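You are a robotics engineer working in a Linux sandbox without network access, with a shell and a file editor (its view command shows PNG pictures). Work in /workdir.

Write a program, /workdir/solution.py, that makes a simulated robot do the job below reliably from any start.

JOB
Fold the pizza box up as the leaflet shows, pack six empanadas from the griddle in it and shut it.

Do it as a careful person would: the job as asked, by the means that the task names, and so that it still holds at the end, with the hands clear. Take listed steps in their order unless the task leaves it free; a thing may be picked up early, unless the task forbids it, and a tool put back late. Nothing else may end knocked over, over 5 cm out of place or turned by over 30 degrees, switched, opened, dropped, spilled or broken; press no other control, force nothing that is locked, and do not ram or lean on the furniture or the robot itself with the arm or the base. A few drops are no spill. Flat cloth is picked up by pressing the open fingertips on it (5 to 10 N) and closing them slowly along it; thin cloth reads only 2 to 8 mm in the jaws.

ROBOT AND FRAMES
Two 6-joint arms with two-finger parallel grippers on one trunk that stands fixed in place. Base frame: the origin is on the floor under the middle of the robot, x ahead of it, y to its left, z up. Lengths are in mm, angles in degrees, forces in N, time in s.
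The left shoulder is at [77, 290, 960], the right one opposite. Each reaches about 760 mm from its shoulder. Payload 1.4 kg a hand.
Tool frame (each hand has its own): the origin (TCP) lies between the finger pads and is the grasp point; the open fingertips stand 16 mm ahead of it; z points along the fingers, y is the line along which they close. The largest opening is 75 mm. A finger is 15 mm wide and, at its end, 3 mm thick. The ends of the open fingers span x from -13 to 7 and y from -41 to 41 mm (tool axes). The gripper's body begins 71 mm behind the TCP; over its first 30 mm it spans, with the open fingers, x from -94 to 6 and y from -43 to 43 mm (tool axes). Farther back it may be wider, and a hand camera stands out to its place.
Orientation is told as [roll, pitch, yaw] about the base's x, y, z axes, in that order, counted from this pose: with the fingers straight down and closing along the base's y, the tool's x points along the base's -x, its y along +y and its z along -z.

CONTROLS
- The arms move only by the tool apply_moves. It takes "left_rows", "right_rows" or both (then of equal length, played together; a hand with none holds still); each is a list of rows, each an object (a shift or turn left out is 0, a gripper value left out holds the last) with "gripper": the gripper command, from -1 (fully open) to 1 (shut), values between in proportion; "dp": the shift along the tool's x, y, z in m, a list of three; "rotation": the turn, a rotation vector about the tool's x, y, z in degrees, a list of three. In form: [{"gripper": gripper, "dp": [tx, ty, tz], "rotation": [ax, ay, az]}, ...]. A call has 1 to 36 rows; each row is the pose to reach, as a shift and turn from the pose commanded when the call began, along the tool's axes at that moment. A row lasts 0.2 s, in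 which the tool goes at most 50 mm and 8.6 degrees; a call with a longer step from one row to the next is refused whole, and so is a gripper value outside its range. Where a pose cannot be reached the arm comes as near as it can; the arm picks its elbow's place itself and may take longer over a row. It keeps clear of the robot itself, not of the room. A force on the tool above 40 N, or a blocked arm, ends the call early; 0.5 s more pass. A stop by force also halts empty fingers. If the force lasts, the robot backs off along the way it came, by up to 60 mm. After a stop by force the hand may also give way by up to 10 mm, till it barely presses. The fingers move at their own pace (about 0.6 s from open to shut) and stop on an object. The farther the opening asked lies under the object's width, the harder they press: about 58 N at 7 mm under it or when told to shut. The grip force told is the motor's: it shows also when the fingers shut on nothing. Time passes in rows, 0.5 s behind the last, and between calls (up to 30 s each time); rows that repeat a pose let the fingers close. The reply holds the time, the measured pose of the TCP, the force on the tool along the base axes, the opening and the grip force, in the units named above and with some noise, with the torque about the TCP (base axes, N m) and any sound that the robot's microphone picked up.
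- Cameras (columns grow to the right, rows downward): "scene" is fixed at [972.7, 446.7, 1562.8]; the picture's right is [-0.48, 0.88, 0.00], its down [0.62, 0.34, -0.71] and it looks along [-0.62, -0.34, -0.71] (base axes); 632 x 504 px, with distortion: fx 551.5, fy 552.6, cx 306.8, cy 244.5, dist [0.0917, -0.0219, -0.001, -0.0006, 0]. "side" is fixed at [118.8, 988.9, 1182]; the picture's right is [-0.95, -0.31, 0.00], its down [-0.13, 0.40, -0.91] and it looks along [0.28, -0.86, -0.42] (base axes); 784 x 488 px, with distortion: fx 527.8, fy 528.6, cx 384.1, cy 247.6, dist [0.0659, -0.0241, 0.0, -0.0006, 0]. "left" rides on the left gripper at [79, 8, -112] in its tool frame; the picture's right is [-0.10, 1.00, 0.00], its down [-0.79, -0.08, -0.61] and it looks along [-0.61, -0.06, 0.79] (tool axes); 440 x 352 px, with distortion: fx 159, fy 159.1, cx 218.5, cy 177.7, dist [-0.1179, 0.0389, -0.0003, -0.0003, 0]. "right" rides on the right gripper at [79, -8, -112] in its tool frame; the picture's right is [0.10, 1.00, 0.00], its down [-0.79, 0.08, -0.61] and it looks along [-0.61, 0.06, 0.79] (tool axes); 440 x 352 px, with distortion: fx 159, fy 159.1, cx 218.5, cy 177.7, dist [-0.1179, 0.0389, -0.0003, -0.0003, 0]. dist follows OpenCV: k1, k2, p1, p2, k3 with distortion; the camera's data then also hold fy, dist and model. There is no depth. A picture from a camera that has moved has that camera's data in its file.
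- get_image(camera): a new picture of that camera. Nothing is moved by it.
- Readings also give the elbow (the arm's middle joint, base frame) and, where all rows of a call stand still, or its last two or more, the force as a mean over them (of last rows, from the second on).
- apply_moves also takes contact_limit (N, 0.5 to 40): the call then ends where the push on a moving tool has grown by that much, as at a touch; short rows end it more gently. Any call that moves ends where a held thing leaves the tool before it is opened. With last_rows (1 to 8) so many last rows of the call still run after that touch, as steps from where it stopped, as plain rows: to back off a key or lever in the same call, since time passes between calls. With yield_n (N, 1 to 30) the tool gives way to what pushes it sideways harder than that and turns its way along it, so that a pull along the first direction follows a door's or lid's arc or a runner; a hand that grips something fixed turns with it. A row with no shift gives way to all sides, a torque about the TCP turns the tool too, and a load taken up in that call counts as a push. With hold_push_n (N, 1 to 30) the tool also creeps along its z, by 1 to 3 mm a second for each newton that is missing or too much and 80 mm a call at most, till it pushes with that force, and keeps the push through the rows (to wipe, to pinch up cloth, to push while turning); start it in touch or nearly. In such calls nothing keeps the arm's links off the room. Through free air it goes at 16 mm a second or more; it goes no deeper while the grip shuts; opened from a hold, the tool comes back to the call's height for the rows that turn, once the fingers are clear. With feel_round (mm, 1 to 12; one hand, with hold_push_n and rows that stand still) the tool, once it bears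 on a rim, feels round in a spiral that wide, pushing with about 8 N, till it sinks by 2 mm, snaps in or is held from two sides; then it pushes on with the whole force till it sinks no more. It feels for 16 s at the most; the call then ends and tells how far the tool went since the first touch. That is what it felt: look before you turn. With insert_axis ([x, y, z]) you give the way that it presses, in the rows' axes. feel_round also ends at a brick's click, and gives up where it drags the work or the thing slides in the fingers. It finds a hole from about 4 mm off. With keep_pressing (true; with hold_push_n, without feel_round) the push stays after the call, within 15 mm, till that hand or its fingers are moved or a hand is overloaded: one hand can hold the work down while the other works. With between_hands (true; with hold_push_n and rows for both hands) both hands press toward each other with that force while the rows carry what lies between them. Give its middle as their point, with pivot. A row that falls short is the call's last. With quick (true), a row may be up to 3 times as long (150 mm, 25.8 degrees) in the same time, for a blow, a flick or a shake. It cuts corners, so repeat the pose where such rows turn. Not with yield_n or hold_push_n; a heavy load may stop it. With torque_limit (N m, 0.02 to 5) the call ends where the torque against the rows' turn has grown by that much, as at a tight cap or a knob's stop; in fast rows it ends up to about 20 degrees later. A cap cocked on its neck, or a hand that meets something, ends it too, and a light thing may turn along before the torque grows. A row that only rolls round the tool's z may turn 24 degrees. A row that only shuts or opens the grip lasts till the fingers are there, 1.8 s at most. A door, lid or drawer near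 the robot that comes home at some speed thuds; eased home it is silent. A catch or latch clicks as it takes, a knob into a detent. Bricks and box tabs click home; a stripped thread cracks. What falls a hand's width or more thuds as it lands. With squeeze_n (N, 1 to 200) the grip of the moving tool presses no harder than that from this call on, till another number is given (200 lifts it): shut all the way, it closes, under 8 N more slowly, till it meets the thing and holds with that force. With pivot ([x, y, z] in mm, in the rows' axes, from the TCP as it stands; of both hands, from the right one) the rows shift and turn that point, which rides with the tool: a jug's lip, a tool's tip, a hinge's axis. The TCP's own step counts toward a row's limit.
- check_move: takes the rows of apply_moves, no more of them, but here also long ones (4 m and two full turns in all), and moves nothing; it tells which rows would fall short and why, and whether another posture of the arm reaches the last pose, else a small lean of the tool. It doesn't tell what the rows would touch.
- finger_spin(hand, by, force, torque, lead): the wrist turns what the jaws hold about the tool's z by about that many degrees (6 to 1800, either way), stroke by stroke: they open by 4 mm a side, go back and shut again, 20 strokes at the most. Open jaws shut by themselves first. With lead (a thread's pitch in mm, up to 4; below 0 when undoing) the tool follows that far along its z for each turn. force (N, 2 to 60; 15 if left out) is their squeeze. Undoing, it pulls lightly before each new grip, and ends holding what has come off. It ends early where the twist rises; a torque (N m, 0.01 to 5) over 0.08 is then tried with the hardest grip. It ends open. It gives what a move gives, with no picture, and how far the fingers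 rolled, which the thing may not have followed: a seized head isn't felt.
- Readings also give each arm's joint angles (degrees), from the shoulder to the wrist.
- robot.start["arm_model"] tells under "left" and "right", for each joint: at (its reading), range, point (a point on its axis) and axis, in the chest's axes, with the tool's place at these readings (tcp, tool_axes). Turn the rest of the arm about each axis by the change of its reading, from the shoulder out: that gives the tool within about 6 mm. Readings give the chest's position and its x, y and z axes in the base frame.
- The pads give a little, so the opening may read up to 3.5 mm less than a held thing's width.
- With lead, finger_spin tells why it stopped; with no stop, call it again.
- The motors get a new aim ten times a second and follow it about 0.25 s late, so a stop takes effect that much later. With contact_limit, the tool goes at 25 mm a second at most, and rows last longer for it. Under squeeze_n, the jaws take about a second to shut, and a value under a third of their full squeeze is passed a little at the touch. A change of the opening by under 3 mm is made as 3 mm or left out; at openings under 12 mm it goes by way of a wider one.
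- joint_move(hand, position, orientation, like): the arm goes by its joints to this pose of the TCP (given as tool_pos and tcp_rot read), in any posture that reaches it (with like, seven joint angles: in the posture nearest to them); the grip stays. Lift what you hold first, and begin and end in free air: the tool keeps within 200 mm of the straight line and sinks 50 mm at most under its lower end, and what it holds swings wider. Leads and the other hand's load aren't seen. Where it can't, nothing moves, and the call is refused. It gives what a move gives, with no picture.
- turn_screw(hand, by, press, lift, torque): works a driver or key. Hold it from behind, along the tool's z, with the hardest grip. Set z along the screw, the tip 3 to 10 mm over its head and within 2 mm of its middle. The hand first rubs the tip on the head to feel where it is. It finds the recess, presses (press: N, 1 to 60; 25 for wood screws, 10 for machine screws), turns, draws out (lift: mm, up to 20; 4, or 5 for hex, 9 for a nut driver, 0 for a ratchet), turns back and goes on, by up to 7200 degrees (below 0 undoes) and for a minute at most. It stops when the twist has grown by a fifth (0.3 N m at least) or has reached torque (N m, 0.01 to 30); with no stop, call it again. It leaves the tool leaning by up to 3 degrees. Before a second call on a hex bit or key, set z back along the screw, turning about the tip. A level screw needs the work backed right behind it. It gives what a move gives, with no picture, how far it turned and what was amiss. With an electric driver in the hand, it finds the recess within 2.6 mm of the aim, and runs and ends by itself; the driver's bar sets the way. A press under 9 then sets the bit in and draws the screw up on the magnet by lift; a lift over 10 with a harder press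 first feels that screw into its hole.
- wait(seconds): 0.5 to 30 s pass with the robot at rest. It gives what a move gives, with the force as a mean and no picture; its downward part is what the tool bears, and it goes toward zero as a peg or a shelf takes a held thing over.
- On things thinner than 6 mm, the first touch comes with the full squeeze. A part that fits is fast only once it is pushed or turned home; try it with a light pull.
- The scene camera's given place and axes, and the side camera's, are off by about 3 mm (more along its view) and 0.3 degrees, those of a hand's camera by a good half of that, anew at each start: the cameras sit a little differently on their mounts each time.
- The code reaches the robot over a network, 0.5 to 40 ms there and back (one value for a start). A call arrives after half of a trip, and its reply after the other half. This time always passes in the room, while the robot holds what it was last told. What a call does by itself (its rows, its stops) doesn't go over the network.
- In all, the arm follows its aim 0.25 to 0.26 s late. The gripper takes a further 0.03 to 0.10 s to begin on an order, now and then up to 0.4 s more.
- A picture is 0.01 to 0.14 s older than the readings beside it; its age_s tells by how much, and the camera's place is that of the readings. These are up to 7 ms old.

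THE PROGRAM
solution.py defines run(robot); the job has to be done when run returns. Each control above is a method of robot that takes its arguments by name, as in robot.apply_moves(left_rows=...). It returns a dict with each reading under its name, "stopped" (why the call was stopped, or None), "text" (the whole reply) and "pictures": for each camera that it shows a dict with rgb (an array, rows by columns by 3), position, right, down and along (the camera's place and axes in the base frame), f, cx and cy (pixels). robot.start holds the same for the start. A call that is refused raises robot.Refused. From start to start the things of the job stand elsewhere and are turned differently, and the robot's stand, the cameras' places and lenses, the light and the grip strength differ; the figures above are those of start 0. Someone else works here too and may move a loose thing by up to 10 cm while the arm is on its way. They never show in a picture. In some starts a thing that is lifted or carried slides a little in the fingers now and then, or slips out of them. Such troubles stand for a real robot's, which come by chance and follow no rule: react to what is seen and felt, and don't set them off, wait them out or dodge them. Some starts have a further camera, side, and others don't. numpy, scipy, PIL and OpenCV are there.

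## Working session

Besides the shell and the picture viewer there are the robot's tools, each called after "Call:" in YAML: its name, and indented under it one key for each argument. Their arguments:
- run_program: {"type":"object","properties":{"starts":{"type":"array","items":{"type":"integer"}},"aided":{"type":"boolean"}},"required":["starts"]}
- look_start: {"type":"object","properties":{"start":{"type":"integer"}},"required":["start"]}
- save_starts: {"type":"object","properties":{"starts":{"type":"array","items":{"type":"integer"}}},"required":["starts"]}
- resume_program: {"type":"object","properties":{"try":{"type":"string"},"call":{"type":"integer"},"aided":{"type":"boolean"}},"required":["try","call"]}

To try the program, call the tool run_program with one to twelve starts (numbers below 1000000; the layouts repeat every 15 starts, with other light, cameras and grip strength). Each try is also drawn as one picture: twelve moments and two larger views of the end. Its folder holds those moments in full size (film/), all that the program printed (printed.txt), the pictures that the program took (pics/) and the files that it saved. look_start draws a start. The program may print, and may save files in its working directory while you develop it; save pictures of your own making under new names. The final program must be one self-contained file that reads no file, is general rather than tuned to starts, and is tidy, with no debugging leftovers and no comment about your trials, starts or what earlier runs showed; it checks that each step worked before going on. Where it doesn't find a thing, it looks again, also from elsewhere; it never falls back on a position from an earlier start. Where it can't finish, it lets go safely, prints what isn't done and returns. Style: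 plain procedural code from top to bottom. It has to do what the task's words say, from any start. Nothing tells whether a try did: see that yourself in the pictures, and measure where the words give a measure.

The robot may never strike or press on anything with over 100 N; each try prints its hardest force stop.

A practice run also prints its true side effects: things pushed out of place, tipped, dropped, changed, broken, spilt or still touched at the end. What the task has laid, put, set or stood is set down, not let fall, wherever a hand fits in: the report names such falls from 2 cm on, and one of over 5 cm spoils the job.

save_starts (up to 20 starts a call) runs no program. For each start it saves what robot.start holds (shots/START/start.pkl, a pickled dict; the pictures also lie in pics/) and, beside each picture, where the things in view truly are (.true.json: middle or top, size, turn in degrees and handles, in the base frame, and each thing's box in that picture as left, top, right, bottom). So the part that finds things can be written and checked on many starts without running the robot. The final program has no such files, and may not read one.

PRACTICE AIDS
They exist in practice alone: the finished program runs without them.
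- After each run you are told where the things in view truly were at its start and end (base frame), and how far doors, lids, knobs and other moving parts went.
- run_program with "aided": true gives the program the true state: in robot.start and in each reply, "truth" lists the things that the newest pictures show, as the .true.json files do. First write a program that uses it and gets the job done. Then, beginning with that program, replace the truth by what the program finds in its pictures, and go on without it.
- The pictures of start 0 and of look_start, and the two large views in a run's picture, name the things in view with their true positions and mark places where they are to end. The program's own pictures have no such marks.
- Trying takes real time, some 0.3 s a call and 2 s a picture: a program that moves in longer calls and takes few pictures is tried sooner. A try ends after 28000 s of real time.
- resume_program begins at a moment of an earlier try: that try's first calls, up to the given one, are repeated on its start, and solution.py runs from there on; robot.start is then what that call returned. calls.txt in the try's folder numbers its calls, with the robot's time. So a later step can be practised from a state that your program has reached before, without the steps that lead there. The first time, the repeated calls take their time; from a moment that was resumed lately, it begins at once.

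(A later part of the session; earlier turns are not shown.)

```bash
cd /workdir; ls dev; wc -l dev/*.py; cat solution.py
```

```text
__pycache__
base.py
cal6.py
calfit.py
clear.npy
clear.py
ex.py
f2.py
f3.py
fold.py
fric.py
front.py
geo.py
k2.py
kfit.py
lag.py
marks
model.py
mont.py
out
pnp.py
t.py
tipv.py
top.py
x6.pkl
  117 dev/base.py
   28 dev/cal6.py
   30 dev/calfit.py
   27 dev/clear.py
   99 dev/ex.py
   75 dev/f2.py
  186 dev/f3.py
  186 dev/fold.py
   15 dev/fric.py
  215 dev/front.py
   47 dev/geo.py
   10 dev/k2.py
   20 dev/kfit.py
   15 dev/lag.py
   48 dev/model.py
   17 dev/mont.py
   59 dev/pnp.py
   16 dev/t.py
    6 dev/tipv.py
   18 dev/top.py
 1234 total
import sys,time; sys.path.insert(0,'/workdir/dev')
from f3 import *
from collections import Counter
def run(robot):
    begin(robot); h='right'; setbox([0,0],0); D=[]
    def g(w,e=0,**k):
        t=S['r']['clock']; r=S['r']=robot.apply_moves(right_rows=[dict(gripper=1-w/37.5,dp=[e,0,0])],**k); return r[h+'_gripper_width'],r[h+'_grasp_force'],r['clock']-t
    def w8():
        r=S['r']=robot.wait(seconds=.5); return r[h+'_gripper_width'],r[h+'_grasp_force']
    for e in(0,1.5e-3):
        C=Counter()
        for i in range(40): g(48,-e); w8(); C['%.1f(%.1f)'%g(42,e)[::2]]+=1
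        plog('air',e,dict(C))
    mv('left',([350,300,200],ori(0),75))
    for k,(x,y,a) in enumerate(((565,-129,4),(563,-207,-3),(462,-127,-4),(460,-205,5),(359,-125,3),(358,-203,-6))):
        R=ori(a,0,-30*(k<4)); P=np.array([x+4*(k<4),y,10.])
        mv(h,(P+[0,0,50],R,60),squeeze_n=200); snap(h); wait(.5)
        if not [e for e in empanadas() if np.hypot(e['centre'][0]-x,e['centre'][1]-y)<6]: plog(k,'moved'); continue
        out=[]
        if k in(0,1,5):
            mv(h,(P,R,60),step=15); n=0
            for i in range(14):
                g(48,-1.5e-3); w8(); a=g(41.6,1.5e-3); b=w8(); out.append('%.1f/%.1f(%.1f)>%.1f/%.1f'%(*a,*b)); n+=b[1]<.3
                if n>1: break
        else:
            for z in((26,23,20,17,14,8),(24,21,18,15,12,8),(26,23,20,17,14,8))[k-2]:
                P[2]=z; mv(h,(P,R,56),(P,R,56),squeeze_n=1); a=g(0); out.append('z%.0f:%.1f/%.1f'%(tipnow(h,0)[2],*a[:2])); g(56)
        plog(k,*out)
        mv(h,*[(P,R,60)]*2,(P+[0,0,50],R,60))
```

```bash
cd /workdir; cat dev/base.py dev/ex.py
```

```text
import numpy as np, pickle
from scipy.spatial.transform import Rotation as Rot
np.set_printoptions(precision=1,suppress=True,linewidth=200)
R0=np.diag([-1.,1,-1])
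def rpy2R(r): return Rot.from_euler('xyz',r,degrees=True).as_matrix()@R0
def R2rpy(R): return Rot.from_matrix(R@R0.T).as_euler('xyz',degrees=True)
def rx(a): a=np.radians(a);c,s=np.cos(a),np.sin(a);return np.array([[1,0,0],[0,c,-s],[0,s,c]])
def ry(a): a=np.radians(a);c,s=np.cos(a),np.sin(a);return np.array([[c,0,s],[0,1,0],[-s,0,c]])
def rz(a): a=np.radians(a);c,s=np.cos(a),np.sin(a);return np.array([[c,-s,0],[s,c,0],[0,0,1]])
SG={'left':-1,'right':1}
LO=np.array([-148,-88,2,-88,2,-118.]);HI=np.array([173,118,175,88,178,118.])
def fk(h,q,full=False):
    m=SG[h]; A=rz(m*q[0]); sh=np.array([60,-300*m,960.])+A@[20,0,0]
    el=sh+A@ry(q[1])@[0,0,264]; wr=el+A@ry(q[1]+q[2]-13.75)@[0,0,252.2]
    B=A@ry(q[1]+q[2]+q[3]); W=wr+B@[0,0,74]
    R=B@rx(m*(q[4]-90))@rz(m*q[5]); p=W+R@[44,0,166.3]
    return (p,R,sh,el,wr,W,A,B) if full else (p,R)
def ik(h,p,R):
    m=SG[h]; W=p-R@[44,0,166.3]; d=W-[60,-300*m,960.]
    az=np.degrees(np.arctan2(d[1],d[0])); L=rz(-az)@R
    z=L[:,2]; b=-np.degrees(np.arcsin(np.clip(z[1],-1,1))); a=np.degrees(np.arctan2(z[0],z[2]))%360
    M=(ry(a)@rx(b)).T@L; c=np.degrees(np.arctan2(M[1,0],M[0,0]))
    r=np.hypot(d[0],d[1])-20-74*np.sin(np.radians(a)); zz=d[2]-74*np.cos(np.radians(a))
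    D=np.hypot(r,zz); ce=(D*D-264**2-252.2**2)/(2*264*252.2)
    ce=min(ce,1)
    e=np.arccos(max(ce,-1)); q2=np.degrees(np.arctan2(r,zz)-np.arctan2(252.2*np.sin(e),264+252.2*np.cos(e)))
    q3=np.degrees(e)+13.75
    return np.array([m*az,q2,q3,a-q2-q3,90+m*b,m*c])
def margin(h,p,R):
    q=ik(h,np.array(p,float),R)
    if q is None: return -99
    return min((q-LO).min(),(HI-q).min(),q[2]-25)
def joints(r,h): return np.array(r[h+'_joint angles'])[[0,1,3,4,5,6]]
def pose(r,h): return np.array(r[h+'_tool_pos']),rpy2R(r[h+'_tcp_rot'])
cmd={};S={}
def init(robot):
    S['robot']=robot; S['r']=robot.start; S['log']=[]
    for h in('left','right'): cmd[h]=pose(robot.start,h)
def rows_for(h,way,step,turn):
    p0,Ra=cmd[h]; out=[]; pa,Rl=p0,Ra
    for w in way:
        p,R=np.array(w[0],float),w[1]; g=w[2] if len(w)>2 else None
        rv=Rot.from_matrix(Rl.T@R).as_rotvec()
        n=int(max(1,np.ceil(np.linalg.norm(p-pa)/step),np.ceil(np.degrees(np.linalg.norm(rv))/turn)))
        for i in range(1,n+1):
            out.append((pa+(p-pa)*i/n,Rl@Rot.from_rotvec(rv*i/n).as_matrix(),g))
        pa,Rl=p,R
    return out
def play(ways,step=30,turn=7,quiet=False,per=36,**kw):
    seq={h:rows_for(h,w,step,turn) for h,w in ways.items()}
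    n=max(len(s) for s in seq.values())
    for s in seq.values(): s+= [s[-1]]*(n-len(s))
    for k in range(0,n,per):
        arg={}
        for h,s in seq.items():
            p0,Ra=cmd[h]; rows=[]
            for p,R,g in s[k:k+per]:
                row=dict(dp=(Ra.T@(p-p0)/1000).tolist(),rotation=Rot.from_matrix(Ra.T@R).as_rotvec(degrees=True).tolist())
                if g is not None: row['gripper']=float(g)
                rows.append(row)
            arg[h+'_rows']=rows; cmd[h]=s[k:k+per][-1][:2]
        r=S['r']=S['robot'].apply_moves(**arg,**kw)
        if r['stopped'] or 'out of reach' in r['text']:
            for h in seq: cmd[h]=pose(r,h)
            break
    S.setdefault('all',[]).append((dict(cmd),{k:v for k,v in r.items() if k not in('pictures',)}))
    if not quiet:
        for h in seq:
            p,R=pose(r,h)
            print(h[0],'cmd',cmd[h][0],'err',p-cmd[h][0],np.degrees(Rot.from_matrix(R@cmd[h][1].T).as_rotvec()),'F',r[h+'_wrist_force'],'w',r[h+'_gripper_width'],r[h+'_grasp_force'],[l for l in r['text'].split('\n') if 'sound' in l or 'hear' in l])
    return r
def go(h,p,R,g=None,**kw): return play({h:[(p,R,g)]},**kw)
def snap(c,tag=''):
    r=S['robot'].get_image(camera=c)
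    S['log'].append(dict(tag=tag,cam=c,pic=r['pictures'][c],r={k:v for k,v in S['r'].items() if k!='pictures'},truth=r.get('truth'),cmd=dict(cmd)))
    return r['pictures'][c]
def save(): pickle.dump(S['log'],open('log.pkl','wb')); pickle.dump(S.get('all'),open('all.pkl','wb'))
KP=np.array([80,80,80,10,10,10.])
def jac(h,q):
    p,R,sh,el,wr,W,A,Bm=fk(h,q,True); m=SG[h]
    ax=[(np.array([60,-300*m,960.]),m*np.array([0,0,1.])),(sh,A[:,1]),(el,A[:,1]),(wr,A[:,1]),(W,m*Bm[:,0]),(W,m*R[:,2])]
    return np.array([np.r_[np.cross(a,(p-o)/1000),a] for o,a in ax]).T
def loaded(h,p,R,F,M):
    q=ik(h,p,R); d=np.degrees(jac(h,q).T@np.r_[F,M]/KP); return fk(h,q+d*min(1,11/max(abs(d).max(),1e-6)))
def wrench(h):
    q=ik(h,*pose(S['r'],h)); return np.linalg.solve(jac(h,q).T,KP*np.radians(ik(h,*cmd[h])-q))
import re
def play(ways,step=30,turn=7,quiet=False,per=36,kappa=.7,**kw):
    seq={h:rows_for(h,w,step,turn) for h,w in ways.items()}
    n=max(len(s) for s in seq.values())
    for s in seq.values(): s+= [s[-1]]*(n-len(s))
    k=0; tries=0
    while k<n:
        arg={}; m=min(per,n-k); lead=0
        for h,s in seq.items(): lead=max(lead,len(rows_for(h,s[k:k+1],45,8)))
        m=min(m,37-lead)
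        for h,s in seq.items():
            p0,Ra=cmd[h]; rows=[]; p1,R1,g1=s[k]; rv=Rot.from_matrix(Ra.T@R1).as_rotvec()
            for p,R,g in [(p0+(p1-p0)*i/lead,Ra@Rot.from_rotvec(rv*i/lead).as_matrix(),g1) for i in range(1,lead)]+s[k:k+m]:
                row=dict(dp=(Ra.T@(p-p0)/1000).tolist(),rotation=Rot.from_matrix(Ra.T@R).as_rotvec(degrees=True).tolist())
                if g is not None: row['gripper']=float(g)
                rows.append(row)
            arg[h+'_rows']=rows; cmd[h]=s[k+m-1][:2]
        r=S['r']=S['robot'].apply_moves(**arg,**kw)
        if r['stopped'] and 'left the tool' in r['stopped'] and tries<8 and S.get('goon',1):
            tries+=1; j=max(0,int(re.search(r'row (\d+)',r['stopped']).group(1))-lead); print('   (left the tool, row %d)'%(k+j))
            for h in cmd:
                if h not in seq: seq[h]=[(*cmd[h],None)]*n
                F=FF.get(h) if h in ways else None; cmd[h]=pose(r,h) if F is None else loaded(h,*pose(r,h),kappa*F[0],kappa*F[1])
            k+=j; continue
        if r['stopped'] or 'out of reach' in r['text']:
            for h in (cmd if r['stopped'] else seq): cmd[h]=pose(r,h)
            break
        k+=m
    S.setdefault('all',[]).append((dict(cmd),{k:v for k,v in r.items() if k not in('pictures',)}))
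    return r
FF={}
import sys
from cal6 import *
import base,clear
from geo import boxpose
LOG=open('log.txt','w',buffering=1)
import builtins
def plog(*a): builtins.print(*a,file=LOG)
base.print=plog
B={}
class Far(Exception): pass
SHORT={'left side':'LS','right side':'RS','left front ear':'LFE','right front ear':'RFE','left back ear':'LBE','right back ear':'RBE','front wall':'FW','wall top':'WT','inner wall':'IW','back wall':'BW','lid':'LID','left lid wing':'LW','right lid wing':'RW'}
def state(tag=''):
    T=S['r']['truth']; b=[t for t in T if t['name']=='pizza box']
    plog('  >',tag,'t',S['r']['clock'],(b[0]['centre'],b[0]['yaw'],b[0]['tilt']) if b else None,' '.join('%s=%.0f'%(SHORT.get(t['name'][10:],t['name'][10:]),t['now']) for t in T if 'now' in t))
def setbox(c=None,yaw=None):
    if c is None:
        T={t['name']:t for t in S['r']['truth']}; P=[];Q=[]
        for n,uv in(('',(0,0)),(' left side',(-101.5,0)),(' right side',(101.5,0)),(' front wall',(0,-101.5)),(' back wall',(0,101.5))):
            t=T.get('pizza box'+n)
            if t: P.append(uv);Q.append(t.get('pivot',t['centre'])[:2])
        if T.get('pizza box back wall',{'now':0})['now']<1 and T.get('pizza box lid',{'now':0})['now']<1:
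            for n,uv in((' lid',(0,154)),(' lid flap',(0,346))):
                t=T.get('pizza box'+n)
                if t: P.append(uv);Q.append(t['pivot'][:2])
        if len(P)<2: plog('nobox'); return
        P=np.array(P,float)@[1,1j];Q=np.array(Q)@[1,1j]; a=np.angle(((Q-Q.mean())*np.conj(P-P.mean())).sum())
        if abs(P-P.mean()).max()<60 and 'pizza box' in T: a=np.radians(T['pizza box']['yaw'])
        z=Q.mean()-P.mean()*np.exp(1j*a); c=[z.real,z.imag]; yaw=np.degrees(a)
    B['c']=np.array([c[0],c[1],740.]);B['R']=rz(yaw)
def ori(psi,roll=0,pitch=0): return rz(psi)@rx(roll)@ry(pitch)@R0
def W(h,tip,R,w=None,f=0,g=None,F=None,F2=None):
    "tip: box coords of pad tip of finger f (+1/-1, 0 middle) at opening w"
    Rw=B['R']@R; p=B['c']+B['R']@np.array(tip,float)-Rw@[0,f*(w or 0)/2,16]
    a,A=reading(h,p,Rw)
    if margin(h,a,A)<0: plog('MARGIN',h,np.round(tip),ik(h,a,A)); raise Far()
    FF[h]=None
    if F is not None:
        Fa=B['R']@np.array(F,float); Fb=B['R']@np.array(F2 if F2 is not None else [0,0,0],float)
        FF[h]=(Fa+Fb,(np.cross(Rw@[0,f*(w or 0)/2,16],Fa)+np.cross(Rw@[0,-f*(w or 0)/2,16],Fb))/1000); a,A=loaded(h,a,A,*FF[h])
    if margin(h,a,A)<0: plog('MARGIN',h,np.round(tip),ik(h,a,A)); raise Far()
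    return a,A,(g if g is not None else None if w is None else 1-w/37.5)
def tips(h):
    p,R=true(h); w=S['r'][h+'_gripper_width']
    plog('    tips',h[0],*[(p+R@[0,f*w/2,16]-B['c'])@B['R'] for f in(-1,1)])
def mv(h,*ws,tag=None,**kw):
    r=play({h:[W(h,*w) for w in ws]},quiet=True,**kw); brief([h],tag); chk(r); return r
def mv2(wl,wr,tag='',**kw):
    r=play({'left':[W('left',*w) for w in wl],'right':[W('right',*w) for w in wr]},quiet=True,**kw); brief(['left','right'],tag); chk(r); return r
PREV={}
def chk(r):
    if 'out of reach' in r['text'] or (r['stopped'] and 'left the tool' not in r['stopped']): raise Far()
def brief(hs,tag=''):
    r=S['r']; s=str(tag)+': '
    for h in hs:
        p,R=true(h); w=r[h+'_gripper_width']; t=[(p+R@[0,f*w/2,16]-B['c'])@B['R'] for f in(-1,1)]
        s+='%s %s%s F%s w%.0f/%.1f '%(h[0],t[0].round().astype(int),t[1].round().astype(int) if w>3 else '',(wrench(h)[:3]@B['R']).round().astype(int),w,r[h+'_grasp_force'])
    g=clear.gap(*[clear.balls(h,*pose(r,h)) for h in('left','right')])
    if g<40: s+='GAP%.0f '%g
    now={}; angle('')
    for t in r['truth']:
        if t['name']=='pizza box': now['box']='%.0f,%.0f,%.0f/%.0f/%.0f'%(*t['centre'],t['yaw'],t['tilt'])
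        if 'now' in t: now[SHORT.get(t['name'][10:],t['name'][10:])]=int(round(t['now']))
    if r['stopped'] or 'out of reach' in r['text']: tag=tag or ''
    if tag is None: return
    s+=' '.join('%s=%s'%(k,v) for k,v in now.items() if PREV.get(k,0)!=v); PREV.update(now)
    if tag!=None: plog(s,*[l.replace('approached as far as the arm can','')[:130] for l in r['text'].split('\n') if l and not l.startswith(('stops so far','clock','left_','right_','chest','left joints','right joints'))])
def wait(t,tag=None):
    S['r']=S['robot'].wait(seconds=t); brief([],tag)
def boxnow():
    b=[t for t in S['r']['truth'] if t['name']=='pizza box'][0]; return (np.array(b['centre'])-B['c'])@B['R']
def drag(h,at,d,psi=0,z=-3):
    at=np.array(at,float); d=np.array(d,float); R=ori(psi)
    mv(h,([*at,100],R,75),([*at,12],R,75)); mv(h,([*at,z],R,75),step=4)
    c=at.copy()
    for i in range(8):
        e=d-boxnow()[:2]
        if np.linalg.norm(e)<2.5: break
        c=c+e; mv(h,([*c,z],R,75),step=10)
    p,_=true(h); t=(p-B['c'])@B['R']
    mv(h,([t[0],t[1],z],R,75)); mv(h,([t[0],t[1],100],R,75)); snap(h); wait(.5); setbox()
ANG={}
def angle(name):
    for t in S['r']['truth']:
        if 'now' in t: ANG[t['name'][10:]]=t['now']
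    return ANG.get(name,0)
class Counted:
    def __init__(s,r,n=0): s.r=r; s.n=n; s.start=r.start; s.Refused=r.Refused
    def __getattr__(s,k):
        def f(**a): s.n+=1; return getattr(s.r,k)(**a)
        return f
HOLD={}
def begin(robot,name=None):
    init(Counted(robot))
    if name is None: setbox(); return
    d=pickle.load(open('/workdir/dev/marks/%s.pkl'%name,'rb')); S['robot'].n=d['n']
    for a,b in zip((cmd,B,HOLD,ANG,PREV),d['s']): a.update(b)
def mark(name):
    import os
    plog('MARK',name,os.getcwd()[-11:],S['robot'].n); pickle.dump(dict(n=S['robot'].n,s=(cmd,B,HOLD,ANG,PREV)),open('/workdir/dev/marks/%s.pkl'%name,'wb'))
```

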